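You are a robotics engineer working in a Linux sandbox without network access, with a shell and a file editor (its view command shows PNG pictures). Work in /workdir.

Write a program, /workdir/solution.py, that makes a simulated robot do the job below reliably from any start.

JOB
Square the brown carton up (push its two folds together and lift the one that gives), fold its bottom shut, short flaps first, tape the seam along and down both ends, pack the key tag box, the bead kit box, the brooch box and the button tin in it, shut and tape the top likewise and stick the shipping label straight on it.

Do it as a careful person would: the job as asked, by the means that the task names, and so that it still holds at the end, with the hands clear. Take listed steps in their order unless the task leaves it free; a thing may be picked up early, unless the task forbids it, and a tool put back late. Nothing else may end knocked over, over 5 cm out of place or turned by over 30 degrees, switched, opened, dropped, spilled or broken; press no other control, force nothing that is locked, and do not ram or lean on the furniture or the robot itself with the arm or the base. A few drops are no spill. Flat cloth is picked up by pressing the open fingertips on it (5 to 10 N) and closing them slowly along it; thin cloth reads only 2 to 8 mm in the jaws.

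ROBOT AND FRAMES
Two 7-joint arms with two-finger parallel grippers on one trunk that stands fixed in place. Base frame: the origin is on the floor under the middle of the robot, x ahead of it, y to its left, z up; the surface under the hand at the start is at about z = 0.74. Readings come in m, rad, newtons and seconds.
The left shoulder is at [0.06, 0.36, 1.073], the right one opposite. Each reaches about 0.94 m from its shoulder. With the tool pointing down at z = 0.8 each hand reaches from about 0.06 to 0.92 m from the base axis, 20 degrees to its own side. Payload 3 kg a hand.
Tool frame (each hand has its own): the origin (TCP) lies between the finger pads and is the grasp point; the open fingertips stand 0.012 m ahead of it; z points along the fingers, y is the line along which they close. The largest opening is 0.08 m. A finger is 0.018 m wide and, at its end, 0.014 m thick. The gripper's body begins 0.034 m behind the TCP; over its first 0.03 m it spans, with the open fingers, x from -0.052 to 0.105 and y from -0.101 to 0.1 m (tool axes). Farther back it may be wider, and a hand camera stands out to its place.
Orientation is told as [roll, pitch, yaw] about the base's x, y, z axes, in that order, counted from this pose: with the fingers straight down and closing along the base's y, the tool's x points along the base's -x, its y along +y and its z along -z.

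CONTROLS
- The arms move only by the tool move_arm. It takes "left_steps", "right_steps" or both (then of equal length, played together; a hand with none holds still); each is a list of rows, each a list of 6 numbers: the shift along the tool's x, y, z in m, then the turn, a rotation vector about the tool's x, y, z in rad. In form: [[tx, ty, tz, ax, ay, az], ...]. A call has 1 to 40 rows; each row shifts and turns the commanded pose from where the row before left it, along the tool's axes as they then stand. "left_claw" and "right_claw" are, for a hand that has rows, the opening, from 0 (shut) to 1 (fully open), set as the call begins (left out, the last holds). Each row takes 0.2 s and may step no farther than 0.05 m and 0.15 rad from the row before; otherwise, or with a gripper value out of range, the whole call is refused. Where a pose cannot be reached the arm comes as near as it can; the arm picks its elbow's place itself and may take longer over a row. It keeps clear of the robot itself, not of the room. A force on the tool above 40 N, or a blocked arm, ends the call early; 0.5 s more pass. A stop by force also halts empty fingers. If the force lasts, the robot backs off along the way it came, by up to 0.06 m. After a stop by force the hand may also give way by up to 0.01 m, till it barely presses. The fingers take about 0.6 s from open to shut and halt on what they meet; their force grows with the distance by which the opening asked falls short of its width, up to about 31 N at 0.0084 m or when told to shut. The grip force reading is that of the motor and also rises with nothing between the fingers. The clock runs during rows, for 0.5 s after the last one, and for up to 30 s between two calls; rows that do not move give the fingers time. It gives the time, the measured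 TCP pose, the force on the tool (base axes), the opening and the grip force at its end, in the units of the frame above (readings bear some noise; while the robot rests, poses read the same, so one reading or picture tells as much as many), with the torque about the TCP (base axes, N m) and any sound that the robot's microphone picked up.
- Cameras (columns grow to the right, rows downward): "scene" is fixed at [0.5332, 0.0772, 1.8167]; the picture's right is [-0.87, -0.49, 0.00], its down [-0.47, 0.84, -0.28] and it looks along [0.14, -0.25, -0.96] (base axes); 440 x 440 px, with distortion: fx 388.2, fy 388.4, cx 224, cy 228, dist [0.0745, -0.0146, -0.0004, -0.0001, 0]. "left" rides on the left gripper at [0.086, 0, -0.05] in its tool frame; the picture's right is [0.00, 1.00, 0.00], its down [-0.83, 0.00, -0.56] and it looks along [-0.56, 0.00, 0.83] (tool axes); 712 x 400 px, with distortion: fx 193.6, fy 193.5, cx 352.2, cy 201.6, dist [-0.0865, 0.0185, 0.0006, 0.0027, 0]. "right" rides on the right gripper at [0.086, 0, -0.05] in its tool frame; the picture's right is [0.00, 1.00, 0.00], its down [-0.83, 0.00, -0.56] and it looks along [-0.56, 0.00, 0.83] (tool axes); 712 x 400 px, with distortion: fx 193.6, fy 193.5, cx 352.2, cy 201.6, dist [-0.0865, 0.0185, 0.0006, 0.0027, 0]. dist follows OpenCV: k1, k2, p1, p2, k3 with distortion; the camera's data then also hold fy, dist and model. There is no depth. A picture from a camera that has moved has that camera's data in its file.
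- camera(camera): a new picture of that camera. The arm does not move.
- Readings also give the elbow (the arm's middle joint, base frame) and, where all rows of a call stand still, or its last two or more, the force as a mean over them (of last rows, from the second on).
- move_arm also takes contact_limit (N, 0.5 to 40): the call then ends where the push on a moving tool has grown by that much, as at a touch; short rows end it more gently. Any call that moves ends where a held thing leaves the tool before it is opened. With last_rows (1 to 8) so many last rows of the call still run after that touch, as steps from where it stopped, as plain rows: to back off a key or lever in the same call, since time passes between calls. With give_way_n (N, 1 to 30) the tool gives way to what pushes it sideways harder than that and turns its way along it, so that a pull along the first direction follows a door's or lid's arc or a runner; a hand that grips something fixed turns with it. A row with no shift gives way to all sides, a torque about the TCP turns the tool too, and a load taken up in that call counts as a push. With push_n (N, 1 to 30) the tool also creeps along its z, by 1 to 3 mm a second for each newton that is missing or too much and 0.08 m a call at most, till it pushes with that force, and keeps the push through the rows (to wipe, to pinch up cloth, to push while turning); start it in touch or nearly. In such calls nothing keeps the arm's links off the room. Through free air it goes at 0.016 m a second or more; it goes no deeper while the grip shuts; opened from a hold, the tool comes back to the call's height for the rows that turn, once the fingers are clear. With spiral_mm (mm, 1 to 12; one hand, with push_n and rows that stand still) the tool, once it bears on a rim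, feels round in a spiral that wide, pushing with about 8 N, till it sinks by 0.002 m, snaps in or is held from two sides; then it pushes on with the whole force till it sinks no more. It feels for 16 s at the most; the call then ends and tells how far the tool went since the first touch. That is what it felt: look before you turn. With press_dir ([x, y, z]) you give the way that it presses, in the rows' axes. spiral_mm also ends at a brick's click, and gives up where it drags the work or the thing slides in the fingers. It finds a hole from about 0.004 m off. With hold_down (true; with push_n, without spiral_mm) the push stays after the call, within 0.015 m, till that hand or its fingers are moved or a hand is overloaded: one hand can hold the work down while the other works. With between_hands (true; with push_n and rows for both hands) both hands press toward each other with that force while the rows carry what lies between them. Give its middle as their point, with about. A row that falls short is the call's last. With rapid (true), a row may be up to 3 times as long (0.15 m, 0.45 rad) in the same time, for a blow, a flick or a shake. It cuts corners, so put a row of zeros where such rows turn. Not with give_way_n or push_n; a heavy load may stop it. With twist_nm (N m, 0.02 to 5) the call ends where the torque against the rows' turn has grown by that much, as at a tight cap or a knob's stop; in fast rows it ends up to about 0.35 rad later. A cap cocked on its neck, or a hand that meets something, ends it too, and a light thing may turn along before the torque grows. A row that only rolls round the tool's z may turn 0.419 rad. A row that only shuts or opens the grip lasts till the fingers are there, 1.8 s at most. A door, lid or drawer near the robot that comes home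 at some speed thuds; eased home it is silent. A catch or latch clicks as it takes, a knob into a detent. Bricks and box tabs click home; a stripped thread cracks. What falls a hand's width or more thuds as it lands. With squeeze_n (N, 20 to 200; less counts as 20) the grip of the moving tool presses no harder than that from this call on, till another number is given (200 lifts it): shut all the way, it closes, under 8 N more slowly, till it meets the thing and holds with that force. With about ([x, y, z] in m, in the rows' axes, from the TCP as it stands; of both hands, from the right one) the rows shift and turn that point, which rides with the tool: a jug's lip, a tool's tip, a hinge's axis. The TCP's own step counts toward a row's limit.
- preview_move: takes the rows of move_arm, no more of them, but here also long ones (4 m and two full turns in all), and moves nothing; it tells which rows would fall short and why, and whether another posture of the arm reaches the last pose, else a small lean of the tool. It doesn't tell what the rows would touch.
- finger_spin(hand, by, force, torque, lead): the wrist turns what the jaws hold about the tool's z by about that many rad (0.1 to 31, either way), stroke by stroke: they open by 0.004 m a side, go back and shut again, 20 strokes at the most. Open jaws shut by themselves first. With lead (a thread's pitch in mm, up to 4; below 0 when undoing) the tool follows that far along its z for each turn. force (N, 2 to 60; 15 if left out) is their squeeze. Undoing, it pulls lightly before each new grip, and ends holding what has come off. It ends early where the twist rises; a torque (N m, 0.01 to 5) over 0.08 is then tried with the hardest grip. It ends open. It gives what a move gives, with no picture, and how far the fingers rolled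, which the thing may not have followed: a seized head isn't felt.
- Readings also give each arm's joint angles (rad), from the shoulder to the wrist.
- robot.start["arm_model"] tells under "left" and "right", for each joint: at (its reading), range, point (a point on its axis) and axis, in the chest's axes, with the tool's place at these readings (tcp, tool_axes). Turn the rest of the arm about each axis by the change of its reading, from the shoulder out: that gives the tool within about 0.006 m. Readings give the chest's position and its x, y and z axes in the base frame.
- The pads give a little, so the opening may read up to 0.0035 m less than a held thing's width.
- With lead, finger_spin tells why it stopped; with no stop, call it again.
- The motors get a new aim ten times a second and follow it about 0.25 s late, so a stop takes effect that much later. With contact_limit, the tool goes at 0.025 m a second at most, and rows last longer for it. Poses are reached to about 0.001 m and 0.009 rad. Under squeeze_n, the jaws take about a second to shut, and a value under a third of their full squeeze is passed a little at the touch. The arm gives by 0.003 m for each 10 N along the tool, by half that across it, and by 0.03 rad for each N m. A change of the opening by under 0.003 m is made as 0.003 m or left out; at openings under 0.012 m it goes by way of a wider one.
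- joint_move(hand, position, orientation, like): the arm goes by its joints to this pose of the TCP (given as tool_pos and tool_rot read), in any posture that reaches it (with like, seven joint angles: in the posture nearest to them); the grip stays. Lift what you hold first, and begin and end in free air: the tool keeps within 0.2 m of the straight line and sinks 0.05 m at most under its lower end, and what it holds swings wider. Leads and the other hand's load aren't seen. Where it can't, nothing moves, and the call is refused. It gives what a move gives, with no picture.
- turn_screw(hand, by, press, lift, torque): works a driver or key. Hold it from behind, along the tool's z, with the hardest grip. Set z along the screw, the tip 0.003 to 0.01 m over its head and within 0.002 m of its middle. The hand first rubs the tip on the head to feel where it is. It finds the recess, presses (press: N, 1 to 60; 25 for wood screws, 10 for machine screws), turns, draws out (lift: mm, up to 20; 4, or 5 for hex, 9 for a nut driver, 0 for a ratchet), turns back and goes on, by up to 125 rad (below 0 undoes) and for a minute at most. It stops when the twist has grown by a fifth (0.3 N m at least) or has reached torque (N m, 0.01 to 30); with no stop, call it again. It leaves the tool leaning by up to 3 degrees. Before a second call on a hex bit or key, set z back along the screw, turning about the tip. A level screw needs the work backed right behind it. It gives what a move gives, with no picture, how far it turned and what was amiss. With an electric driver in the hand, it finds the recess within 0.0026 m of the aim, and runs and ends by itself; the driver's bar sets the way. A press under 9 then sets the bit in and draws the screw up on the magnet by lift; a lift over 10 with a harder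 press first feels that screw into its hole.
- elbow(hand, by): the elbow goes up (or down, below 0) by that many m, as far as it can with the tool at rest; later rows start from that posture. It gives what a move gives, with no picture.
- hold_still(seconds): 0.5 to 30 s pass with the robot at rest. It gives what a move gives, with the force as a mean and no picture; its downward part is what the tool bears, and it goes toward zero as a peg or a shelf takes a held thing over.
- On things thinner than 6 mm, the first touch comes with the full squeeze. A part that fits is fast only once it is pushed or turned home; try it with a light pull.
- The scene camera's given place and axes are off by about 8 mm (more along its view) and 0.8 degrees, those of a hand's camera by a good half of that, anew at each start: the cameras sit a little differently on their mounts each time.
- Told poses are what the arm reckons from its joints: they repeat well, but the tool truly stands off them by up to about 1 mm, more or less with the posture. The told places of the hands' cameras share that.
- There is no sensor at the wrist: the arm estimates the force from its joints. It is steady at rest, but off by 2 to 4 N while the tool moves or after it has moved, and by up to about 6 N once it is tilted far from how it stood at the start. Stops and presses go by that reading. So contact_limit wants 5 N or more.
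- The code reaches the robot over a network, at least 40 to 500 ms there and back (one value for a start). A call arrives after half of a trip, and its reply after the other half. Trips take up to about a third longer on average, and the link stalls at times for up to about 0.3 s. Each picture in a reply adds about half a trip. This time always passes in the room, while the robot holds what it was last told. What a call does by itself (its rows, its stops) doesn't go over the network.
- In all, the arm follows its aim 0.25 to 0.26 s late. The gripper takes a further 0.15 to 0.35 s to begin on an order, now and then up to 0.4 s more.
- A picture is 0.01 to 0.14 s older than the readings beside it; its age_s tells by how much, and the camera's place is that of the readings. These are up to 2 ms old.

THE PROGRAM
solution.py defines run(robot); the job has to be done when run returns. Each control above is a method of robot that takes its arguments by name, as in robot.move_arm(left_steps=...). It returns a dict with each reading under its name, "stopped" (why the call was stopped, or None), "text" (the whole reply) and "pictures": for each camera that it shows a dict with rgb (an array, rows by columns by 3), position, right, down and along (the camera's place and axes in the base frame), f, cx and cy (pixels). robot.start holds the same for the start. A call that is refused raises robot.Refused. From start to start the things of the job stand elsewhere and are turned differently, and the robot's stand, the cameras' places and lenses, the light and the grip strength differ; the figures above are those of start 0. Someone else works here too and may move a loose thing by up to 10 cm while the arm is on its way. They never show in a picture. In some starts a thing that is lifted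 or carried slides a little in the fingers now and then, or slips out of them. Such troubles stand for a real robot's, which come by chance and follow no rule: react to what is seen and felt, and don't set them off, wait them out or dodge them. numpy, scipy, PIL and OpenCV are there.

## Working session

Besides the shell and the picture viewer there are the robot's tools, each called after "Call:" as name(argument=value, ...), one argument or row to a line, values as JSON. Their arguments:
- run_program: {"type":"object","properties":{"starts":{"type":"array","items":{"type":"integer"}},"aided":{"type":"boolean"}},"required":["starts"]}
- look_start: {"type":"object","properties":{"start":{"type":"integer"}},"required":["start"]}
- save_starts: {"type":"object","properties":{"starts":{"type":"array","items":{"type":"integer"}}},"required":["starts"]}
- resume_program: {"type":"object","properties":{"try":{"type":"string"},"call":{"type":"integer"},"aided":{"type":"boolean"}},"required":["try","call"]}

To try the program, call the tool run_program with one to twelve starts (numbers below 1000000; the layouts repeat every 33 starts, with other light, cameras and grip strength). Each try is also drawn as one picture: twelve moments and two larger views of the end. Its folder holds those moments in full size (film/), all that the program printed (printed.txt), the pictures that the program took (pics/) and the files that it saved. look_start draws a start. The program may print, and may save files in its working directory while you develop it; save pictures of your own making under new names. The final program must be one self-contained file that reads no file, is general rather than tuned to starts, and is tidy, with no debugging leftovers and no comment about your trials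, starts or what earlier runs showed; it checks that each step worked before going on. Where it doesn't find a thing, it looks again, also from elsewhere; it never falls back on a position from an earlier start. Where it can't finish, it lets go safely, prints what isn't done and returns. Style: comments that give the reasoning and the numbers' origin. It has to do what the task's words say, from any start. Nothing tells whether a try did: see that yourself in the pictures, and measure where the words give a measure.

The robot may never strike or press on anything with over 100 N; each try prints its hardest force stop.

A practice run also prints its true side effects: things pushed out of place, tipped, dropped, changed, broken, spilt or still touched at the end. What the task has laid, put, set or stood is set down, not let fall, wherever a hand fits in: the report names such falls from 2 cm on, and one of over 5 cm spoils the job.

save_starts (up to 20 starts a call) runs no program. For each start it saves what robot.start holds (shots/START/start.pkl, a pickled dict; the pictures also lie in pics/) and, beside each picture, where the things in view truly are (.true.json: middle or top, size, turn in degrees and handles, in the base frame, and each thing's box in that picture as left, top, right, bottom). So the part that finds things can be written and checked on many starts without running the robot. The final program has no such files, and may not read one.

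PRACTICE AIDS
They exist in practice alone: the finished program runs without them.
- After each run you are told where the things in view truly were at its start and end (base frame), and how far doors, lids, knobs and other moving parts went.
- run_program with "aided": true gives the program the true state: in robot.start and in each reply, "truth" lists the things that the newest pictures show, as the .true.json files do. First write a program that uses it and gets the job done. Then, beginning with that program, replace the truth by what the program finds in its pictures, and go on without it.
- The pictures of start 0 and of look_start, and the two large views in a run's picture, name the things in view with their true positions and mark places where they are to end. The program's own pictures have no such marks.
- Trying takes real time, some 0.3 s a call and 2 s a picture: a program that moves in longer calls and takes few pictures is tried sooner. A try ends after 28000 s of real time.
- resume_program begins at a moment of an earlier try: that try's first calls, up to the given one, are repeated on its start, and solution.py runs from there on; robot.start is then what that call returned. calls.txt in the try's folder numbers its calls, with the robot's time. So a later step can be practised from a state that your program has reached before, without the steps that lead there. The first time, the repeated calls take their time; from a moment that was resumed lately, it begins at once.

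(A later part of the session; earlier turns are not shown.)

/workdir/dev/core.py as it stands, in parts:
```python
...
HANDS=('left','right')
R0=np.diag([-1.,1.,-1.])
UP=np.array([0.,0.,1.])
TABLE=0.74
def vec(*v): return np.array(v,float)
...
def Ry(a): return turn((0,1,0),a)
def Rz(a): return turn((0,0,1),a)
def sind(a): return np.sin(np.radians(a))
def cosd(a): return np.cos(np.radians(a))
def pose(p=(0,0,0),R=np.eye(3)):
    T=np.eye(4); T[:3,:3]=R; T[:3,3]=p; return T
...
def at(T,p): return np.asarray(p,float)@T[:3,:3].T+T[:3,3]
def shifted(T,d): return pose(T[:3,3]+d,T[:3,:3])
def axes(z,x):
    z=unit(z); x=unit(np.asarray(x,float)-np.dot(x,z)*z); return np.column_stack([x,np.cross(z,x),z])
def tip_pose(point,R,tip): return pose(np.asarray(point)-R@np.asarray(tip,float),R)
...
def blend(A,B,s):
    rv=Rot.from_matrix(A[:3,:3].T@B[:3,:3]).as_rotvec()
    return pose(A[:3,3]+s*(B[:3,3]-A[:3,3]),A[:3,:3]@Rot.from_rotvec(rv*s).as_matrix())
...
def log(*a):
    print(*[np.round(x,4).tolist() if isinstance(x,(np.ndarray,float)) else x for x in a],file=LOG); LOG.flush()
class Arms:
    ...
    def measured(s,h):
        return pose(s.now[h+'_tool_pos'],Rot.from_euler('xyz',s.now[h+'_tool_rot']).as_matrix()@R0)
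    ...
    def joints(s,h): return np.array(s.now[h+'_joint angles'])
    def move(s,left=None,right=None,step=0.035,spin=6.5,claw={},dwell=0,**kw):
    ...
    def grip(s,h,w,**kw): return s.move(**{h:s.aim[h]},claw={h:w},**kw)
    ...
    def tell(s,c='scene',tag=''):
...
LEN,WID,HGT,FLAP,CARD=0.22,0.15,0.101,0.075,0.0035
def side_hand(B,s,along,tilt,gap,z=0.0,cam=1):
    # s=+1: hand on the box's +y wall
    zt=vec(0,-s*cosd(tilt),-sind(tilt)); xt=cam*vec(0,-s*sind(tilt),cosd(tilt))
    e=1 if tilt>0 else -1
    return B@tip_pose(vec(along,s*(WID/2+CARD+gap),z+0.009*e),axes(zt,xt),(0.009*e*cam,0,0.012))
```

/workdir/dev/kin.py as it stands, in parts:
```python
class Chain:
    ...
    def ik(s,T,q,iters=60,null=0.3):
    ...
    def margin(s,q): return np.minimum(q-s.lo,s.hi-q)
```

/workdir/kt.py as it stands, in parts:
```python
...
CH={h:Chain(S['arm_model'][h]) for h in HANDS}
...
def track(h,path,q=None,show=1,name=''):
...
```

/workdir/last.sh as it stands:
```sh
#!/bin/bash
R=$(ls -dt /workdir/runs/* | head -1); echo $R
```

```bash
cd /workdir; for r in 006_start1 007_start4; do echo == $r; cat runs/$r/log.txt | cut -c1-170 | head -42; done; sed -n '/^def run/,$p' runs/006_start1/solution.py
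```

```text
== 006_start1
#1 t3 L [0.5837, 0.0117, 0.8317] err [-0.1, -0.5, -0.3] 0.3 F [-1.1, -0.2, -0.8] T [0.11, 0.05, 0.04] w 0.04 0.1
#1 t3 R [0.7407, -0.375, 0.8324] err [0.3, 0.3, 0.4] 0.4 F [0.8, -1.4, 1.6] T [0.14, 0.19, 0.11] w 0.04 0.0
#2 t6 L [0.5838, 0.0126, 0.7529] err [-0.0, 0.4, -1.1] 0.2 F [-0.4, 0.7, -0.5] T [-0.14, 0.18, 0.09] w 0.04 0.1
#2 t6 R [0.7388, -0.3757, 0.753] err [-1.6, -0.4, -1.0] 0.6 F [0.8, -1.8, 3.5] T [0.14, 0.14, 0.24] w 0.0399 0.1
   >> stops so far: 1, the hardest at 41 N | stopped in row 8 (right hand): the force on the tool passed its limit at 41 N (the readings are from after the stop); the com
  TRUTH#3  babo=0 bato=0 bawa=178 brown carton [0.634, -0.112, 0.742] yaw -68.0 tilt 0 frbo=0 frto=0 lebo=0 leto=0 lewa=2 red tape gun [0.683, -0.476, 0.769] yaw 2.0 tilt
  TRUTH#4  babo=0 bato=0 bawa=178 brown carton [0.634, -0.112, 0.742] yaw -68.0 tilt 0 frbo=0 frto=0 lebo=0 leto=0 lewa=2 red tape gun [0.683, -0.476, 0.769] yaw 2.0 tilt
#5 t9 L [0.5854, 0.0086, 0.7545] err [0.1, 0.1, 0.5] 0.2 F [-1.2, -0.4, -0.5] T [-0.01, 0.14, -0.05] w 0.04 0.0
#5 t9 R [0.7393, -0.371, 0.7546] err [0.4, 0.6, 0.6] 0.3 F [0.4, -2.8, -1.2] T [0.21, 0.06, 0.12] w 0.04 0.0
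   >> stops so far: 1, the hardest at 41 N
#6 t10 L [0.5879, 0.0027, 0.7541] err [-0.0, 0.7, 0.1] 0.2 F [-0.9, -0.4, 0.1] T [0.07, -0.03, -0.01] w 0.04 0.0
#6 t10 R [0.7371, -0.3648, 0.7542] err [0.8, 0.3, 0.2] 0.3 F [1.0, -2.2, 0.0] T [0.13, 0.02, -0.02] w 0.04 0.0
   >> stops so far: 1, the hardest at 41 N
#7 t11 L [0.5887, -0.0005, 0.754] err [-0.3, 0.2, 0.0] 0.2 F [-0.6, 0.6, -1.8] T [-0.11, 0.16, 0.08] w 0.04 0.1
#7 t11 R [0.7358, -0.3612, 0.7543] err [0.7, 1.1, 0.3] 0.3 F [1.2, -1.7, -1.0] T [0.11, 0.03, -0.01] w 0.04 0.0
   >> stops so far: 1, the hardest at 41 N
#8 t12 L [0.5897, -0.0022, 0.7546] err [-0.1, 0.4, 0.6] 0.2 F [-1.2, 1.3, -0.9] T [0.11, 0.27, -0.01] w 0.04 0.3
#8 t12 R [0.7351, -0.3611, 0.754] err [0.7, -0.6, 0.0] 0.4 F [2.0, -3.7, -0.4] T [0.21, 0.03, 0.0] w 0.04 0.0
   >> stops so far: 1, the hardest at 41 N
#9 t14 L [0.59, -0.0023, 0.7543] err [-0.5, 2.1, 0.3] 0.4 F [-4.6, 6.3, 2.8] T [0.14, 0.27, -0.2] w 0.0402 0.6
#9 t14 R [0.7353, -0.361, 0.7544] err [1.7, -2.4, 0.4] 0.4 F [4.5, -8.6, -0.3] T [0.17, 0.08, 0.04] w 0.04 0.1
   >> stops so far: 1, the hardest at 41 N
  TRUTH#10  babo=0 bato=0 bawa=178 brown carton [0.634, -0.112, 0.742] yaw -68.0 tilt 0 frbo=0 frto=0 lebo=0 leto=0 lewa=2 red tape gun [0.683, -0.476, 0.769] yaw 2.0 til
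#11 t16 L [0.5892, -0.0025, 0.7541] err [-1.0, 1.1, 0.3] 0.5 F [-2.0, 5.9, 0.3] T [-0.02, 0.41, -0.03] w 0.04 0.5
#11 t16 R [0.7354, -0.3608, 0.7628] err [1.4, -1.4, 0.9] 0.5 F [2.7, -6.2, -0.3] T [0.14, 0.05, -0.01] w 0.04 0.1
   >> stops so far: 1, the hardest at 41 N
  TRUTH#12 5 babo=0 bato=0 bawa=178 brown carton [0.633, -0.112, 0.744] yaw -68.0 tilt 1 frbo=0 frto=0 lebo=0 leto=0 lewa=2 red tape gun [0.683, -0.476, 0.769] yaw 2.0 ti
#13 t18 L [0.5893, -0.0024, 0.7534] err [-1.2, 2.0, -0.1] 0.5 F [-4.8, 7.3, 1.9] T [0.08, 0.04, 0.23] w 0.04 0.6
#13 t18 R [0.7354, -0.3608, 0.7755] err [1.6, -1.9, 0.6] 0.5 F [2.9, -8.4, -1.2] T [-0.07, 0.06, 0.07] w 0.04 0.0
   >> stops so far: 1, the hardest at 41 N
  TRUTH#14 10 babo=0 bato=0 bawa=178 brown carton [0.634, -0.113, 0.748] yaw -68.0 tilt 3 frbo=0 frto=0 lebo=0 leto=0 lewa=2 red tape gun [0.683, -0.476, 0.769] yaw 2.0 t
#15 t21 L [0.5909, -0.0037, 0.753] err [-1.2, 4.6, 0.0] 0.8 F [-7.3, 11.8, 3.2] T [0.22, 0.01, -0.11] w 0.0399 0.0
#15 t21 R [0.7349, -0.3604, 0.8019] err [1.9, -3.4, 1.5] 0.8 F [5.1, -10.7, 1.1] T [0.01, 0.0, 0.0] w 0.04 0.2
   >> stops so far: 1, the hardest at 41 N
  TRUTH#16 20 babo=0 bato=0 bawa=178 brown carton [0.635, -0.114, 0.756] yaw -68.0 tilt 7 frbo=0 frto=0 lebo=0 leto=0 lewa=2 red tape gun [0.683, -0.476, 0.769] yaw 2.0 t
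#17 t23 L [0.5931, -0.0075, 0.7535] err [-1.7, 7.4, 1.1] 1.2 F [-10.4, 18.0, 6.7] T [0.42, 0.28, -0.32] w 0.0398 0.1
#17 t23 R [0.7346, -0.361, 0.8269] err [2.8, -7.0, 2.5] 1.0 F [7.5, -15.8, 3.1] T [-0.1, 0.1, 0.08] w 0.04 0.0
   >> stops so far: 1, the hardest at 41 N
  TRUTH#18 30 babo=0 bato=0 bawa=178 brown carton [0.636, -0.117, 0.764] yaw -68.0 tilt 11 frbo=0 frto=0 lebo=0 leto=0 lewa=2 red tape gun [0.683, -0.476, 0.769] yaw 2.0 
#19 t26 L [0.5945, -0.01, 0.7536] err [-4.0, 14.2, 1.7] 2.7 F [-2.5, 2.3, 1.2] T [-0.11, 0.11, 0.15] w 0.04 0.1
#19 t26 R [0.7349, -0.3615, 0.8424] err [4.8, -11.7, -3.9] 1.3 F [1.8, -0.8, 2.2] T [-0.02, 0.12, 0.04] w 0.04 0.0
   >> stops so far: 2, the hardest at 42 N | stopped in row 4 (left hand): the force on the tool passed its limit at 42 N (the readings are from after the stop); the comm
== 007_start4
#1 t4 L [0.5988, -0.025, 0.8329] err [0.3, -0.4, 0.9] 0.3 F [0.4, 0.8, 0.3] T [-0.07, -0.06, 0.09] w 0.0401 0.1
#1 t4 R [0.5336, -0.4348, 0.8322] err [0.0, -0.3, 0.2] 0.2 F [0.1, 0.4, -0.4] T [0.06, 0.01, 0.03] w 0.0401 0.1
#2 t6 L [0.5976, -0.0248, 0.7531] err [-0.9, -0.2, 0.1] 0.3 F [0.6, 0.4, -0.9] T [-0.12, 0.0, -0.07] w 0.0401 0.1
#2 t6 R [0.5336, -0.4352, 0.7531] err [0.0, -0.7, 0.1] 0.2 F [-0.5, 0.5, 0.4] T [0.03, -0.05, 0.12] w 0.0401 0.1
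#3 t8 L [0.5971, -0.0368, 0.7533] err [1.1, 3.6, 0.3] 0.5 F [0.8, 8.7, 0.9] T [0.07, -0.1, -0.11] w 0.0401 0.4
#3 t8 R [0.5362, -0.4193, 0.7534] err [-0.3, -3.6, 0.4] 0.2 F [-2.2, -7.4, -0.9] T [0.0, -0.24, 0.07] w 0.0401 0.1
#4 t8 L [0.5968, -0.0369, 0.764] err [0.8, 3.7, -0.5] 0.6 F [1.3, 8.8, -2.0] T [-0.03, -0.09, -0.1] w 0.0401 0.4
#4 t8 R [0.5362, -0.4194, 0.7531] err [-0.4, -3.8, 0.1] 0.2 F [-2.4, -8.0, -1.8] T [0.02, -0.31, 0.13] w 0.0401 0.0
  TRUTH#5 3 babo=0 bato=0 bawa=178 brown carton [0.577, -0.154, 0.749] yaw -99.0 tilt 2 frbo=0 frto=0 lebo=0 leto=0 lewa=2 red tape gun [0.596, -0.574, 0.769] yaw 10.0 ti
#6 t10 L [0.5968, -0.0363, 0.7744] err [0.9, 4.7, -1.6] 0.5 F [2.0, 10.2, -0.6] T [0.15, -0.07, -0.12] w 0.0401 0.4
#6 t10 R [0.5359, -0.4186, 0.7525] err [-0.7, -3.5, -0.5] 0.1 F [-2.1, -10.4, -1.6] T [0.11, -0.22, 0.12] w 0.0401 0.1
  TRUTH#7 6 babo=0 bato=0 bawa=178 brown carton [0.577, -0.153, 0.756] yaw -99.0 tilt 3 frbo=0 frto=0 lebo=0 leto=0 lewa=2 red tape gun [0.596, -0.574, 0.769] yaw 10.0 ti
#8 t11 L [0.5975, -0.0367, 0.79] err [1.8, 5.4, -1.2] 0.5 F [1.1, 11.6, -0.9] T [0.22, -0.26, -0.24] w 0.0401 0.8
#8 t11 R [0.5357, -0.4178, 0.7527] err [-1.1, -3.7, -0.3] 0.2 F [-1.7, -11.7, -2.2] T [0.13, -0.1, 0.08] w 0.0401 0.0
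  TRUTH#9 10 babo=0 bato=0 bawa=178 brown carton [0.578, -0.153, 0.767] yaw -99.0 tilt 6 frbo=0 frto=0 lebo=0 leto=0 lewa=2 red tape gun [0.596, -0.574, 0.769] yaw 10.0 t
#10 t13 L [0.5964, -0.0399, 0.8283] err [1.0, 4.2, 0.1] 0.3 F [0.8, 9.1, 0.6] T [0.09, -0.15, -0.1] w 0.0401 0.3
#10 t13 R [0.5365, -0.416, 0.7525] err [-0.6, -3.9, -0.5] 0.2 F [-3.1, -12.0, -1.4] T [0.18, -0.17, 0.03] w 0.0401 0.1
  TRUTH#11 20 babo=0 bato=0 bawa=178 brown carton [0.577, -0.154, 0.793] yaw -99.0 tilt 12 frbo=0 frto=0 lebo=0 leto=0 lewa=2 red tape gun [0.596, -0.574, 0.769] yaw 10.0
#12 t14 L [0.5972, -0.0439, 0.858] err [3.1, 8.4, 1.0] 0.6 F [3.1, 19.4, 3.7] T [0.12, -0.11, -0.27] w 0.0401 0.3
#12 t14 R [0.5368, -0.4128, 0.7522] err [-1.6, -8.7, -0.8] 0.4 F [-3.7, -22.3, -2.3] T [0.07, -0.19, 0.06] w 0.0401 0.2
  TRUTH#13 30 babo=0 bato=0 bawa=178 brown carton [0.578, -0.155, 0.814] yaw -99.0 tilt 16 frbo=0 frto=0 lebo=0 leto=0 lewa=2 red tape gun [0.596, -0.574, 0.769] yaw 10.0
#14 t17 L [0.5935, -0.0657, 0.9044] err [2.2, 4.2, 1.8] 0.2 F [0.8, 10.7, 1.9] T [0.05, -0.27, -0.13] w 0.0401 0.0
#14 t17 R [0.5403, -0.393, 0.7542] err [-0.5, -4.2, -0.2] 1.0 F [-2.6, -11.2, -2.0] T [0.7, -0.44, 0.08] w 0.0401 0.3
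  TRUTH#15 45 babo=-0 bato=-0 bawa=135 brown carton [0.578, -0.153, 0.817] yaw -99.0 tilt 43 frto=0 lebo=-0 leto=-0 lewa=45 ribo=-0 riwa=45
#16 t19 L [0.5898, -0.0895, 0.9419] err [2.1, 3.3, 4.4] 0.2 F [1.4, 9.5, 4.9] T [0.05, 0.0, -0.04] w 0.0401 0.2
#16 t19 R [0.5443, -0.3733, 0.756] err [0.3, -4.7, 0.3] 0.8 F [-1.8, -10.6, -2.8] T [0.62, -0.38, 0.02] w 0.0401 0.1
  TRUTH#17 60 babo=-0 bato=-0 bawa=118 brown carton [0.579, -0.154, 0.836] yaw -99.0 tilt 58 frto=0 lebo=-0 leto=-0 lewa=62 ribo=-0 riwa=62
#18 t21 L [0.585, -0.1178, 0.9662] err [1.5, 1.6, 6.7] 0.2 F [1.2, 8.5, 9.7] T [-0.08, 0.16, 0.0] w 0.0401 0.5
#18 t21 R [0.5485, -0.3487, 0.7564] err [0.5, -5.0, 0.4] 0.6 F [-3.0, -8.3, -1.2] T [0.58, -0.39, -0.16] w 0.0398 0.0
  TRUTH#19 75 babo=-0 bato=-0 bawa=102 brown carton [0.578, -0.155, 0.849] yaw -99.0 tilt 74 frbo=-0 frto=0 lebo=-0 leto=-0 lewa=78 ribo=-0
#20 t22 L [0.5811, -0.1428, 0.9746] err [1.5, 1.4, 7.7] 0.2 F [2.2, 5.0, 8.1] T [-0.05, 0.26, -0.23] w 0.0401 0.3
#20 t22 R [0.5521, -0.3236, 0.756] err [0.4, -3.8, 0.6] 0.8 F [-1.5, -6.8, -0.7] T [0.7, -0.44, -0.2] w 0.0398 0.0
  TRUTH#21 88 babo=-0 bato=-0 bawa=87 brown carton [0.578, -0.155, 0.853] yaw -99.0 tilt 88 frbo=-0 frto=0 lebo=-0 leto=-0 lewa=93 ribo=-0
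  TRUTH#22  babo=-0 bato=-0 bawa=87 brown carton [0.578, -0.155, 0.853] yaw -99.0 tilt 88 frto=0 lebo=-0 leto=-0 lewa=93 ribo=-0 rito=1 riwa=93
  TRUTH#23  babo=-0 bato=-0 bawa=87 brown carton [0.578, -0.155, 0.853] yaw -99.0 tilt 88 frbo=-0 frto=0 lebo=-0 leto=-0 lewa=93 red tape gun [0.596, -0.574, 0.769] yaw 1
#24 t25 L [0.5876, -0.0957, 0.9685] err [0.2, -0.9, 1.6] 0.2 F [0.5, 0.2, 0.4] T [-0.01, -0.18, -0.12] w 0.0401 0.2
  TRUTH#25  babo=-0 bato=-0 bawa=99 brown carton [0.581, -0.129, 0.85] yaw -99.0 tilt 76 frbo=-0 frto=0 lebo=-0 leto=-0 lewa=81 ribo=-0 rito=1 riwa=81
#26 t28 L [0.5979, -0.0262, 0.9681] err [-0.4, -0.5, 1.2] 0.1 F [-0.1, -0.8, 0.1] T [0.08, -0.18, 0.05] w 0.0401 0.2
  TRUTH#27  babo=-0 bato=-0 bawa=149 brown carton [0.59, -0.058, 0.795] yaw -98.0 tilt 29 frto=1 lebo=0 leto=0 lewa=31 ribo=1 rito=1 riwa=31
  TRUTH#29  babo=-0 bato=-0 bawa=149 brown carton [0.59, -0.058, 0.795] yaw -98.0 tilt 29 frto=1 lebo=0 leto=0 lewa=31 ribo=1 rito=1 riwa=31
def run(robot):
    b=Arms(robot)
    t=b.truth['brown carton']
    C=pose((*t['centre'][:2],TABLE),Rz(t['yaw']))   # x: left fold -> right fold, y: to the top flaps
    ex=C[:3,0]; ey=C[:3,1]
    def Lp(x,z,tilt):   # camera outward
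        R=axes(-UP*cosd(tilt)+ex*sind(tilt),-ex)
        return tip_pose(at(C,(x,0,z)),R,(-0.009,0,0.012))
    def Rp(x,z,tilt):   # camera inward
        R=axes(-UP*cosd(tilt)-ex*sind(tilt),-ex)
        return tip_pose(at(C,(x,0,z)),R,(0.009,0,0.012))
    b.move(left=Lp(-0.125,0.08,0),right=Rp(0.275,0.08,0),claw={'left':0.04,'right':0.04})
    b.move(left=Lp(-0.125,0.002,0),right=Rp(0.275,0.002,0),step=0.01)
    b.tell('right'); b.tell('left')
    for d in (0.010,0.003,0.0,-0.002,-0.004):
        b.move(left=Lp(-0.111-d,0.002,0),right=Rp(0.261+d,0.002,0),step=0.004)
    b.tell('right')
    for a in (5,10,20,30,40):
        sh=0.15*(1-cosd(a))*0.7
        b.move(left=Lp(-0.111+0.003+sh,0.002,a*0.3),right=Rp(0.111-0.003+sh+0.15*cosd(a),0.002+0.15*sind(a-2),0),step=0.006)
        b.tell('scene',a)
    b.tell('right'); b.tell('left')
```

```bash
cd /workdir; for r in 008_start4; do echo == $r; cat runs/$r/log.txt | cut -c1-150 | head -32; done
```

```text
== 008_start4
#1 t4 L [0.5988, -0.0249, 0.8322] err [0.3, -0.3, 0.2] 0.3 F [0.4, 1.0, 0.3] T [-0.07, -0.06, 0.08] w 0.0401 0.1
#1 t4 R [0.534, -0.4349, 0.832] err [0.4, -0.4, 0.0] 0.3 F [0.2, 0.4, -0.1] T [0.07, 0.02, 0.07] w 0.0401 0.1
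#2 t6 L [0.5982, -0.0246, 0.7532] err [-0.3, 0.0, 0.2] 0.2 F [0.5, 0.6, -1.1] T [-0.14, 0.0, -0.07] w 0.0401 0.1
#2 t6 R [0.5333, -0.4346, 0.7537] err [-0.3, -0.1, 0.7] 0.4 F [-0.5, 0.6, 0.2] T [0.02, -0.03, 0.09] w 0.0401 0.1
#3 t8 L [0.5965, -0.0365, 0.7535] err [0.2, 1.9, 0.5] 0.3 F [0.7, 4.5, -0.1] T [0.05, -0.09, -0.01] w 0.0401 0.0
#3 t8 R [0.5358, -0.4192, 0.7529] err [-0.4, -1.5, -0.1] 0.3 F [-1.4, -4.0, -1.1] T [-0.04, -0.3, 0.04] w 0.0401 0.1
#4 t10 L [0.5967, -0.0377, 0.7828] err [0.6, 1.9, -0.2] 0.5 F [1.0, 4.9, -1.4] T [0.07, -0.16, -0.07] w 0.0401 0.0
#4 t10 R [0.5355, -0.4197, 0.7527] err [-0.7, -2.0, -0.3] 0.3 F [-1.3, -4.8, -1.9] T [-0.04, -0.17, 0.07] w 0.0401 0.0
#5 t10 L [0.5974, -0.037, 0.7824] err [1.8, 5.6, -0.6] 0.8 F [1.8, 11.4, -0.9] T [0.24, -0.18, -0.09] w 0.0401 0.3
#5 t10 R [0.5362, -0.4191, 0.7529] err [-0.5, -4.4, -0.1] 0.3 F [-2.4, -11.5, -2.8] T [-0.08, -0.17, 0.09] w 0.0401 0.1
#6 t11 L [0.5979, -0.0375, 0.7815] err [2.6, 7.1, -1.5] 1.0 F [2.3, 16.0, -0.6] T [0.21, -0.19, -0.16] w 0.0401 0.0
#6 t11 R [0.536, -0.419, 0.7526] err [-1.0, -6.2, -0.4] 0.4 F [-3.4, -16.1, -1.7] T [-0.07, -0.06, 0.12] w 0.0401 0.1
#7 t12 L [0.5978, -0.0372, 0.7823] err [2.8, 9.4, -0.7] 1.0 F [2.7, 19.5, 0.3] T [0.3, -0.26, -0.27] w 0.0401 0.4
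#7 t12 R [0.5359, -0.4179, 0.7526] err [-1.4, -7.1, -0.4] 0.4 F [-3.7, -19.7, -2.5] T [0.04, -0.12, 0.14] w 0.0401 0.1
#8 t13 L [0.5983, -0.0375, 0.7818] err [3.6, 11.0, -1.2] 1.0 F [2.8, 22.9, 1.2] T [0.3, -0.4, -0.35] w 0.0401 0.3
#8 t13 R [0.5361, -0.4179, 0.7524] err [-1.5, -9.1, -0.6] 0.4 F [-4.8, -24.0, -2.3] T [0.04, 0.03, 0.11] w 0.0401 0.1
#9 t13 L [0.5993, -0.0377, 0.7823] err [4.9, 12.8, -0.7] 1.1 F [4.2, 26.8, 1.4] T [0.34, -0.23, -0.37] w 0.0401 0.1
#9 t13 R [0.5362, -0.4179, 0.7523] err [-1.8, -11.1, -0.7] 0.5 F [-4.5, -28.0, -1.4] T [0.02, -0.05, 0.13] w 0.0401 0.1
  TRUTH#10  babo=-0 bato=-0 bawa=171 brown carton [0.579, -0.154, 0.756] yaw -99.0 tilt 7 frbo=-0 frto=0 lebo=-0 leto=-0 lewa=9 red tape gun [0.596, -
#11 t16 L [0.5959, -0.0498, 0.8608] err [2.1, 4.4, 1.8] 0.4 F [1.8, 10.7, 2.0] T [0.1, -0.04, -0.11] w 0.0398 0.0
#11 t16 R [0.5378, -0.4068, 0.7525] err [-0.9, -4.6, -0.5] 0.4 F [-2.3, -13.8, -0.5] T [0.08, -0.11, 0.01] w 0.0401 0.1
  TRUTH#12  babo=-0 bato=-0 bawa=149 brown carton [0.579, -0.153, 0.795] yaw -99.0 tilt 29 frbo=-0 frto=0 lebo=-0 leto=-0 lewa=31 ribo=-0
#13 t18 L [0.5901, -0.0907, 0.9438] err [2.7, 4.0, 4.3] 0.4 F [1.0, 12.6, 7.5] T [0.15, -0.09, -0.05] w 0.0401 0.4
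#13 t18 R [0.5441, -0.3716, 0.7563] err [-0.2, -5.0, 0.6] 1.2 F [-4.1, -13.6, -2.1] T [0.86, -0.41, 0.07] w 0.0401 0.1
  TRUTH#14 60 babo=-0 bato=-0 bawa=117 brown carton [0.579, -0.153, 0.837] yaw -99.0 tilt 59 frto=0 lebo=-0 leto=-0 lewa=63 ribo=-0 riwa=63
[1.4, 11.7, 7.5] [-3.4, -13.0, -1.8]
  TRUTH#16 held babo=-0 bato=-0 bawa=117 brown carton [0.579, -0.153, 0.837] yaw -99.0 tilt 59 frto=0 lebo=0 leto=0 lewa=63 ribo=-0 riwa=63
#17 t31 L [0.5956, -0.0602, 0.8951] err [3.6, 5.1, 4.7] 0.3 F [1.9, 13.7, 10.3] T [0.06, -0.32, -0.09] w 0.0401 0.1
#17 t31 R [0.5406, -0.3952, 0.7552] err [0.3, -2.9, 1.5] 0.6 F [-3.1, -8.3, 3.4] T [0.03, -0.01, -0.03] w 0.0401 0.1
#18 t32 L [0.5966, -0.0493, 0.8624] err [2.8, 4.9, 3.4] 0.3 F [2.9, 12.2, 6.9] T [0.02, -0.19, -0.2] w 0.0401 0.0
#18 t32 R [0.5388, -0.4052, 0.7554] err [0.1, -3.0, 2.4] 0.3 F [-1.9, -7.9, 2.5] T [-0.03, 0.34, -0.08] w 0.0401 0.0
  TRUTH#19  babo=-0 bato=0 bawa=151 brown carton [0.579, -0.152, 0.796] yaw -99.0 tilt 29 frbo=-0 frto=0 lebo=0 leto=0 lewa=29 ribo=0
```

```bash
cd /workdir; cat >> dev/core.py <<'EOF'
def flap_grip(B,s,th,splay=0,along=0,back=0):
    d=vec(0,s*sind(splay),cosd(splay))
    hinge=vec(s*WID/2*cosd(th)+along,s*(WID/2*sind(th)+CARD/2),HGT/2)
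    return B@pose(hinge+(0.055+back)*d,axes(-d,(-s,0,0)))
def pairs(P): return dict(left=[p[0] for p in P],right=[p[1] for p in P])
EOF
cat > dev/e9.py <<'EOF'
def run(robot):
    b=Arms(robot)
    t=b.truth['brown carton']
    C=pose((*t['centre'][:2],TABLE),Rz(t['yaw']))   # x: left fold -> right fold, y: to the top flaps
    ex=C[:3,0]; ey=C[:3,1]
    def Lp(x,z): return tip_pose(at(C,(x,0,z)),axes(-UP,-ex),(-0.009,0,0.012))
    def Rp(x,z,tilt):
        R=axes(-UP*cosd(tilt)-ex*sind(tilt),-ex)
        return tip_pose(at(C,(x,0,z+0.018*sind(max(tilt,0)))),R,(0.009,0,0.012))
    b.move(left=Lp(-0.122,0.08),right=Rp(0.275,0.08,0),claw={'left':0.04,'right':0.04})
    b.move(left=Lp(-0.122,0.001),right=Rp(0.275,0.001,0),step=0.01)
    b.move(left=Lp(-0.111+0.003,0.001),right=Rp(0.261-0.003,0.001,0),step=0.004)
    z=0.04
    xl=0.261-np.sqrt(0.372**2-z**2)
    b.move(left=Lp(xl+0.003,0.001+z),right=Rp(0.261-0.003,0.001,0),step=0.005)
    for pre in (0.006,0.008,0.010,0.012,0.014):
        b.move(left=Lp(xl+pre,0.001+z),right=Rp(0.261-pre,0.001,0),step=0.004); b.tell()
    def shift(a): return 0.11*(1-cosd(a))
    def at_angle(a,pre=0.004):
        sh=shift(a)
        return Lp(0.111+pre-sh-0.222*cosd(a),0.22*sind(a)-0.002),Rp(0.261-pre-sh+CARD*sind(a),0.001,max(0,a-28))
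    b.move(**pairs([at_angle(20,0.010),at_angle(30,0.005)]),step=0.01); b.tell()
    b.move(**pairs([at_angle(a) for a in (40,50,60)]),step=0.01); b.tell()
    TH=80
    b.move(**pairs([at_angle(70,0.003),at_angle(TH,0.002)]),step=0.01); b.tell(); b.tell('right')
    b.move(right=shifted(b.aim['right'],ex*0.01+UP*0.002),step=0.003); b.tell()
    b.move(right=shifted(b.aim['right'],ex*0.05+UP*0.08))
    xb=-ex*cosd(TH)+UP*sind(TH); yb=-ex*sind(TH)-UP*cosd(TH)
    B=pose(at(C,(0.111-shift(TH)+WID/2,0,CARD))+xb*LEN/2,np.column_stack([xb,yb,-ey]))
    log('B',B[:3,3])
    pre=flap_grip(B,-1,TH,0,back=0.07)
    b.move(right=[shifted(pre,ex*0.1+UP*0.03),pre],claw={'right':0.06}); log(b.joints('right')); b.tell('right')
    b.move(right=flap_grip(B,-1,TH),step=0.015)
    b.grip('right',0); b.tell()
    b.move(left=shifted(b.aim['left'],UP*0.03-ex*0.03),step=0.01); b.tell()
    b.move(left=pose((0.5,0.2,1.1),R0))
    B1=shifted(B,UP*0.10); Bu=pose((0.6,-0.17,0.95),np.eye(3))
    b.move(right=flap_grip(B1,-1,TH),step=0.015); b.tell()
    b.move(right=[flap_grip(blend(B1,Bu,k/10),-1,TH) for k in range(1,11)],step=0.02,spin=5); b.tell()
    Bd=pose((0.6,-0.17,TABLE+FLAP+HGT/2),np.eye(3))
    b.move(right=flap_grip(Bd,-1,TH),step=0.01); b.tell()
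    for n in b.fresh: log(b.truth[n]) if 'wall' in n else 0
EOF
cat dev/core.py dev/e9.py > solution.py
cat > t2.py <<'EOF'
from kt import *
ex=Rz(-99)[:,0]; ey=Rz(-99)[:,1]; TH=80
C=pose((0.578,-0.154,TABLE),Rz(-99))
xb=-ex*cosd(TH)+UP*sind(TH); yb=-ex*sind(TH)-UP*cosd(TH)
B=pose(at(C,(0.02+WID/2,0,CARD))+xb*LEN/2,np.column_stack([xb,yb,-ey]))
Bu=pose((0.6,-0.17,0.95),np.eye(3))
tilt=52
R=axes(-UP*cosd(tilt)-ex*sind(tilt),-ex)
pre=flap_grip(B,-1,TH,0,back=0.07)
track('right',[pose(at(C,(0.27,0,0.01)),axes(-UP,-ex)),pose(at(C,(0.17,0,0.02)),R),shifted(pre,ex*0.1+UP*0.03),pre,flap_grip(B,-1,TH),flap_grip(blend(B,Bu,.5),-1,TH),flap_grip(Bu,-1,TH)])
EOF
python t2.py
```

```text
 right 0 [ 0.21  0.52 -0.25  2.39  0.48  0.27  1.25] err 0.000 margin 0.65 j4 elbow [ 0.29 -0.33  1.31] wrist [ 0.46 -0.38  0.96]
 right 1 [-0.48  0.62  0.33  2.24  1.18  0.79  0.46] err 0.000 margin 0.80 j4 elbow [ 0.29 -0.45  1.28] wrist [ 0.5  -0.43  0.95]
 right 2 [-1.93  0.86  0.74  3.04  2.18  1.44 -1.06] err 0.089 margin 0.00 j4 elbow [ 0.01 -0.64  1.23] wrist [ 0.17 -0.46  0.92]
 right 3 [-1.48  1.41  0.51  3.    2.14  1.74 -1.46] err 0.000 margin 0.03 j4 elbow [ 0.13 -0.68  1.05] wrist [ 0.16 -0.33  0.88]
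 right 4 [-1.44  1.38  0.75  2.9   2.41  1.67 -1.38] err 0.000 margin 0.14 j4 elbow [ 0.16 -0.67  1.07] wrist [ 0.23 -0.34  0.88]
 right 5 [-1.4   1.73  1.46  3.03  2.86  2.03 -2.37] err 0.306 margin 0.00 j2 elbow [ 0.19 -0.65  1.01] wrist [ 0.25 -0.27  1.06]
 right 6 [ 0.23  1.73  2.86  3.02  2.53  3.06 -3.3 ] err 0.600 margin 0.00 j2 elbow [ 0.37 -0.26  1.1 ] wrist [ 0.02 -0.31  1.28]
```

```bash
cd /workdir; cat >> kt.py <<'EOF'
def best(h,T,n=12,seed=0):
    c=CH[h]; rng=np.random.default_rng(seed); out=[]
    for i in range(n):
        q0=c.q0 if i==0 else np.clip(c.q0+rng.normal(0,0.9,7),c.lo,c.hi)
        q,e=c.ik(T,q0,iters=70)
        if e<1e-3: out.append((c.margin(q).min(),q))
    out.sort(key=lambda x:-x[0]); return out
EOF
cat > t2.py <<'EOF'
from kt import *
TH=80
for X,Y,yaw in ((0.56,-0.12,-90),(0.62,-0.12,-90),(0.7,-0.12,-90),(0.58,-0.22,-90),(0.58,-0.12,-70),(0.58,-0.22,-70),(0.58,-0.22,-50),(0.58,-0.12,-110)):
    ex=Rz(yaw)[:,0]; ey=Rz(yaw)[:,1]
    xb=-ex*cosd(TH)+UP*sind(TH); yb=-ex*sind(TH)-UP*cosd(TH)
    B=pose(vec(X,Y,TABLE+CARD)+xb*LEN/2,np.column_stack([xb,yb,-ey]))
    Bu=pose((0.6,-0.15,0.95),np.eye(3))
    def G(B,back=0): return flap_grip(B,-1,TH,0,along=0.03,back=back)@pose((0,0,0),Ry(-15))
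    o=best('right',G(B,0.04),6)
    print(X,Y,yaw,G(B)[:3,2],[(round(m,2),q) for m,q in o[:2]])
    if o:
        B1=shifted(B,UP*0.08)
        q,w,mm=track('right',[G(B,0.04),G(B),G(B1),G(blend(B1,Bu,.5)),G(Bu)],o[0][1],show=0); print('    ',q,round(w,3),round(mm,2))
EOF
python t2.py
```

```text
0.56 -0.12 -90 [ 0.97 -0.04 -0.25] [(np.float64(0.24), array([-0.79, -0.76,  1.79,  2.8 , -2.15,  0.6 ,  0.11])), (np.float64(0.14), array([ 0.21,  0.09,  0.58,  2.9 , -2.26,  1.24, -0.35]))]
     [-2.54 -0.74  2.1   0.65 -2.46 -0.58  0.  ] 0.599 0.0
0.62 -0.12 -90 [ 0.97 -0.04 -0.25] [(np.float64(0.27), array([ 0.21,  0.16,  0.43,  2.77, -2.4 ,  1.18, -0.39])), (np.float64(0.26), array([-0.28,  0.23,  0.88,  2.78, -2.44,  1.26, -0.47]))]
     [ 0.31  0.24 -0.11  1.75  0.08  1.41 -2.96] 0.0 0.27
0.7 -0.12 -90 [ 0.97 -0.04 -0.25] [(np.float64(0.34), array([ 0.22,  0.28,  0.29,  2.56, -2.52,  1.09, -0.43])), (np.float64(0.3), array([-0.25,  0.35,  0.72,  2.58, -2.57,  1.17, -0.55]))]
     [ 0.25  0.24 -0.03  1.75  0.06  1.4  -2.95] 0.0 0.3
0.58 -0.22 -90 [ 0.97 -0.04 -0.25] [(np.float64(0.03), array([ 0.37,  0.  ,  0.06,  3.01, -2.65,  1.19, -0.25])), (np.float64(0.03), array([-0.02,  0.  ,  0.45,  3.01, -2.65,  1.19, -0.25]))]
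     [ 0.51  0.25 -0.32  1.75  0.13  1.41 -2.99] 0.0 0.03
0.58 -0.12 -70 [ 0.92  0.29 -0.25] []
0.58 -0.22 -70 [ 0.92  0.29 -0.25] [(np.float64(0.07), array([ 0.18,  0.03, -0.21,  2.96,  2.79,  1.17, -0.12])), (np.float64(0.07), array([ 0.53,  0.03, -0.56,  2.97,  2.79,  1.18, -0.11]))]
     [-0.18  0.76  1.03  0.61  2.56 -0.58  0.44] 0.582 0.0
0.58 -0.22 -50 [ 0.77  0.59 -0.25] [(np.float64(0.3), array([-0.75,  0.18,  0.45,  2.74,  2.11,  1.12, -0.01])), (np.float64(0.29), array([-0.09,  0.16, -0.2 ,  2.75,  2.14,  1.21,  0.04]))]
     [-2.01 -1.64  1.06  1.63  1.46  2.31  2.08] 0.153 0.0
0.58 -0.12 -110 [ 0.89 -0.37 -0.25] [(np.float64(0.42), array([ 0.55,  0.26,  0.42,  2.62, -1.73,  1.37, -0.49])), (np.float64(0.42), array([ 0.29,  0.31,  0.69,  2.62, -1.76,  1.44, -0.5 ]))]
     [ 0.39  0.25 -0.19  1.75  0.1   1.41 -2.97] 0.0 0.39
```

```bash
cd /workdir; cat > dev/e8.py <<'EOF'
def run(robot):
    b=Arms(robot)
    ex=Rz(-99)[:,0]; ey=Rz(-99)[:,1]
    Cp=vec(0.561, -0.243, 0.744)
    mid=Cp-ex*WID/2; mid[2]=TABLE+CARD+LEN/2
    B=pose(mid,np.column_stack([UP,-ex,-ey]))
    def both(B,gap,along=0.04,tilt=22,gl=0,shear=0): return dict(left=side_hand(B,1,along+shear,tilt,gap+gl),right=side_hand(B,-1,along-shear,tilt,gap))
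    b.move(left=shifted(b.aim['left'],-ex*0.012),right=shifted(b.aim['right'],ex*0.012),step=0.004)
    b.aim={h:b.measured(h) for h in HANDS}
    b.move(**both(B,0.003),step=0.004)
    b.move(**both(B,-0.004),step=0.004); b.tell()
    Bu=pose((0.6,-0.19,0.93),np.eye(3))
    B1=shifted(B,UP*0.075)
    b.move(**both(B1,-0.004),step=0.01); b.tell()
    for k in range(1,7):
        X=blend(B1,Bu,k/6)
        b.move(**both(X,-0.004),step=0.01,spin=3); b.tell(); log('   expected',at(X,(0,WID/2+CARD/2,0)))
EOF
cat dev/core.py dev/e8.py > solution.py
```

```text
(no output)
```

Call:
resume_program(
  try="013_start4",
  call=60,
  aided=true,
)

```text
start 4: the program ran to its end; ended at 102 s after 18 calls; force stops 0; side effects: none; picture: runs/016_start4/film.png
truly, at the start (base frame, m): brown carton middle [0.578, -0.154, 0.742], turned -99.0 degrees; key tag box middle [0.502, 0.026, 0.754], turned -16.0 degrees; brown carton inside top [0.533, -0.147, 0.818], turned -99.0 degrees; bead kit box middle [0.46, 0.125, 0.757], turned -90.0 degrees; brooch box middle [0.652, 0.025, 0.756], turned 80.0 degrees; button tin middle [0.568, 0.123, 0.754], turned 123.0 degrees; shipping label middle [0.746, 0.017, 0.815], turned -105.0 degrees; brown carton back wall middle [0.554, -0.302, 0.751], turned to 178.0 degrees (shut 90.0, open 0.0); brown carton back top flap middle [0.642, -0.316, 0.751], turned to 0.0 degrees (shut 90.0, open 0.0); brown carton back bottom flap middle [0.467, -0.288, 0.751], turned to 0.0 degrees (shut 90.0, open 0.0); brown carton front top flap middle [0.665, -0.168, 0.742], turned to 0.0 degrees (shut 90.0, open 0.0); brown carton left wall middle [0.583, -0.119, 0.748], turned to 2.0 degrees (shut 90.0, open 0.0);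 brown carton front bottom flap middle [0.49, -0.14, 0.742], turned to 0.0 degrees (shut 90.0, open 0.0); brown carton left top flap middle [0.667, -0.132, 0.748], turned to 0.0 degrees (shut 90.0, open 0.0); label feeder middle [0.771, 0.01, 0.777], turned -105.0 degrees; red tape gun middle [0.596, -0.574, 0.769], turned 10.0 degrees
truly, at the end (base frame, m): brown carton middle [0.696, -0.125, 0.866], turned 176.0 degrees; key tag box middle [0.502, 0.026, 0.754], turned -16.0 degrees; brown carton inside top [0.691, -0.202, 0.911], turned 176.0 degrees; bead kit box middle [0.46, 0.125, 0.757], turned -90.0 degrees; brooch box middle [0.652, 0.025, 0.756], turned 80.0 degrees; button tin middle [0.568, 0.123, 0.754], turned 123.0 degrees; brown carton back bottom flap middle [0.617, -0.256, 0.955], turned to 0.2 degrees (shut 90.0, open 0.0); brown carton front bottom flap middle [0.696, -0.125, 0.955], turned to 0.4 degrees (shut 90.0, open 0.0); brown carton back wall middle [0.617, -0.256, 0.866], turned to 117.8 degrees (shut 90.0, open 0.0); brown carton right bottom flap middle [0.546, -0.182, 0.951], turned to 0.8 degrees (shut 90.0, open 0.0); brown carton right wall middle [0.545, -0.182, 0.866], turned to 62.2 degrees (shut 90.0, open 0.0); brown carton left bottom flap middle [0.768, -0.2, 0.951], turned to 0.0 degrees (shut 90.0, open 0.0); brown carton back top flap middle [0.617, -0.256, 0.778], turned to 0.1 degrees (shut 90.0, open 0.0); brown carton left wall middle [0.768, -0.2, 0.866], turned to 62.2 degrees (shut 90.0, open 0.0); brown carton front top flap middle [0.696, -0.126, 0.778], turned to 1.4 degrees (shut 90.0, open 0.0); brown carton right top flap middle [0.546, -0.182, 0.782], turned to 1.3 degrees (shut 90.0, open 0.0)
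truly, parts that move: brown carton back wall turns from 90 (shut) to 0 (open) degrees: 178 at the start, 90.2 to 178 on the way, 117.8 at the end; brown carton back top flap turns from 90 (shut) to 0 (open) degrees: 0 at the start, 0 to 0.1 on the way, 0.1 at the end; brown carton back bottom flap turns from 90 (shut) to 0 (open) degrees: 0 at the start, 0 to 0.2 on the way, 0.2 at the end; brown carton front top flap turns from 90 (shut) to 0 (open) degrees: 0 at the start, 0 to 1.4 on the way, 1.4 at the end; brown carton left wall turns from 90 (shut) to 0 (open) degrees: 2 at the start, 2 to 89.8 on the way, 62.2 at the end; brown carton front bottom flap turns from 90 (shut) to 0 (open) degrees: 0 at the start, 0 to 0.4 on the way, 0.4 at the end; brown carton left top flap turns from 90 (shut) to 0 (open) degrees: 0 at the start, 0 to 0 on the way, 0 at the end; brown carton left bottom flap turns from 90 (shut) to 0 (open) degrees: 0 at the start, 0 to 0 on the way, 0 at the end
```

```bash
cd /workdir; R=$(./last.sh); cat $R/log.txt | cut -c1-170
```

```text
#1 t87 L [0.583, -0.0687, 0.8841] err [-1.3, -4.6, -0.3] 0.4 F [-4.3, 0.0, 3.9] T [0.25, 0.09, 0.36] w 0.0799 0.1
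#1 t87 R [0.5522, -0.2676, 0.8933] err [0.8, 4.5, 0.0] 0.2 F [-2.1, 1.5, 1.7] T [-0.08, 0.01, -0.31] w 0.0799 0.1
#2 t88 L [0.5821, -0.0736, 0.8931] err [-0.6, -0.3, -0.4] 0.6 F [-3.8, 0.2, 3.3] T [0.08, 0.2, 0.26] w 0.0799 0.1
#2 t88 R [0.5526, -0.2631, 0.8938] err [-0.0, -0.2, 0.3] 0.2 F [-2.9, 0.4, 0.8] T [-0.02, -0.16, -0.21] w 0.0799 0.1
#3 t89 L [0.5834, -0.0759, 0.8926] err [1.8, 4.3, -0.9] 0.7 F [-3.3, 7.6, 3.6] T [0.12, 0.27, 0.38] w 0.0799 0.0
#3 t89 R [0.5533, -0.26, 0.8937] err [-0.4, -4.0, 0.2] 0.4 F [-3.6, -7.6, 2.5] T [-0.04, -0.4, -0.18] w 0.0796 0.1
  TRUTH#4  babo=-0 bato=-0 bawa=91 brown carton [0.588, -0.094, 0.855] yaw -98.0 tilt 90 frbo=0 frto=1 lebo=0 leto=0 lewa=89 ribo=1 riwa=89
#5 t91 L [0.584, -0.0762, 0.9675] err [2.4, 4.0, -1.0] 0.7 F [-2.4, 6.5, 2.3] T [0.1, 0.18, 0.13] w 0.0799 0.0
#5 t91 R [0.5531, -0.2602, 0.9685] err [-0.6, -4.2, 0.0] 0.4 F [-2.6, -6.4, 1.1] T [-0.13, -0.18, -0.26] w 0.0796 0.0
  TRUTH#6  babo=-0 bato=-0 bawa=91 brown carton [0.588, -0.094, 0.93] yaw -110.0 tilt 90 frbo=0 frto=1 lebo=0 leto=0 lewa=89 red tape gun [0.596, -0.574, 0.769] yaw 10.0 
#7 t93 L [0.5962, -0.0798, 0.9662] err [1.6, 4.5, -0.9] 0.5 F [-2.8, 7.0, 3.2] T [0.05, 0.2, 0.18] w 0.0799 0.0
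#7 t93 R [0.5702, -0.2645, 0.9707] err [-0.6, -3.9, 0.4] 0.3 F [-2.9, -6.3, 0.5] T [-0.29, -0.16, -0.12] w 0.0799 0.0
  TRUTH#8  babo=-0 bato=-0 bawa=91 brown carton [0.591, -0.097, 0.929] yaw 177.0 tilt 89 frbo=0 frto=1 lebo=0 leto=0 lewa=89 ribo=1 rito=1 riwa=89
   expected [0.5875, -0.0964, 0.9274]
#9 t95 L [0.6093, -0.0838, 0.9634] err [2.4, 4.3, -0.2] 0.7 F [-2.6, 7.0, 3.9] T [0.21, 0.22, 0.33] w 0.0799 0.1
#9 t95 R [0.5878, -0.2691, 0.9688] err [-0.0, -4.1, 0.0] 0.3 F [-4.0, -6.7, -0.1] T [-0.22, -0.26, -0.23] w 0.0799 0.0
  TRUTH#10  babo=-0 bato=-0 bawa=92 brown carton [0.595, -0.1, 0.928] yaw 177.0 tilt 88 frbo=0 frto=1 lebo=0 leto=0 lewa=88 ribo=1 riwa=88
   expected [0.59, -0.0997, 0.9268]
#11 t97 L [0.6201, -0.0878, 0.9577] err [2.1, 3.9, -0.6] 0.4 F [-1.6, 6.6, 2.8] T [0.23, 0.06, -0.03] w 0.0799 0.0
#11 t97 R [0.6036, -0.2737, 0.9644] err [-0.4, -4.7, 0.3] 0.3 F [-3.3, -6.5, -0.6] T [-0.17, -0.27, 0.03] w 0.0799 0.0
  TRUTH#12  babo=-0 bato=-0 bawa=92 brown carton [0.597, -0.104, 0.927] yaw 178.0 tilt 88 frbo=0 frto=1 lebo=0 leto=0 lewa=88 ribo=1 riwa=88
   expected [0.5924, -0.103, 0.9268]
#13 t99 L [0.628, -0.0948, 0.9515] err [0.6, 0.2, 0.1] 0.5 F [-1.9, 0.6, 3.6] T [0.25, 0.0, 0.09] w 0.0799 0.0
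#13 t99 R [0.6185, -0.2732, 0.9563] err [-0.1, -0.5, -0.2] 0.4 F [-2.5, 0.6, -0.3] T [-0.04, -0.23, -0.17] w 0.0799 0.1
  TRUTH#14  babo=-0 bato=0 bawa=110 brown carton [0.601, -0.113, 0.918] yaw 180.0 tilt 83 frbo=0 frto=1 lebo=0 leto=0 lewa=70 ribo=1 rito=1 riwa=70
   expected [0.5947, -0.1064, 0.9273]
#15 t100 L [0.6352, -0.0974, 0.9434] err [0.4, 0.7, -0.1] 0.5 F [-2.7, 0.9, 4.3] T [0.14, -0.07, 0.15] w 0.0799 0.0
#15 t100 R [0.6308, -0.2756, 0.9472] err [0.1, 0.4, 0.6] 0.1 F [-1.5, 1.9, -0.3] T [0.03, -0.14, -0.13] w 0.0799 0.0
  TRUTH#16  babo=0 bato=0 bawa=118 brown carton [0.697, -0.123, 0.866] yaw 175.0 tilt 90 frbo=0 frto=1 lebo=0 leto=0 lewa=62 ribo=1 rito=1 riwa=62
   expected [0.5972, -0.1098, 0.9284]
#17 t102 L [0.6405, -0.1007, 0.9349] err [0.5, 0.3, -0.3] 0.4 F [-3.1, -0.3, 4.8] T [0.25, -0.09, 0.11] w 0.0799 0.0
#17 t102 R [0.6396, -0.2787, 0.9351] err [-0.4, 0.3, -0.1] 0.4 F [-1.4, 1.5, -0.4] T [0.1, -0.18, 0.12] w 0.0799 0.1
  TRUTH#18  babo=0 bato=0 bawa=118 brown carton [0.696, -0.125, 0.866] yaw 176.0 tilt 90 frbo=0 frto=1 lebo=0 lewa=62 ribo=1 rito=1 riwa=62
   expected [0.6, -0.1132, 0.93]
```

```bash
cd /workdir; cat > dev/e10.py <<'EOF'
def run(robot):
    b=Arms(robot)
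    t=b.truth['brown carton']
    C=pose((*t['centre'][:2],TABLE),Rz(t['yaw']))
    ex=C[:3,0]; ey=C[:3,1]
    def P(x,y,z,tilt,s):
        R=axes(-UP*cosd(tilt)-s*ex*sind(tilt),-s*ex)
        return tip_pose(at(C,(x,y,z)),R,(0.009,0,0.012))
    b.move(left=P(-0.07,0,0.05,25,-1),right=P(0.2,0,0.05,0,1),claw={'left':0.06,'right':0.04})
    b.move(left=P(-0.07,0,0.014,25,-1),right=P(0.2,0,0.016,0,1),step=0.01)
    # one hand drags: which slips first
    b.move(right=P(0.2,0,0.004,0,1),step=0.003)
    for y in (0.01,0.02,0.01,0.0): b.move(right=P(0.2,y,0.004,0,1),step=0.003)
    b.tell()
    b.move(right=P(0.2,0.02,0.004,0,1),step=0.003); b.tell()
    b.move(right=P(0.2,0.0,0.004,0,1),step=0.003); b.tell()
    b.move(left=P(-0.07,0,-0.004,25,-1),step=0.003)
    for tilt in (0,22):
        log('tilt',tilt)
        b.move(right=P(0.2,0,0.02,tilt,1))
        b.move(right=P(0.2,0,0.006,tilt,1),step=0.003)
        for x in (0.19,0.18,0.17,0.18,0.19,0.20): b.move(right=P(x,0,0.006,tilt,1),step=0.003)
    b.tell()
EOF
cat dev/core.py dev/e10.py > solution.py
```

```text
(no output)
```

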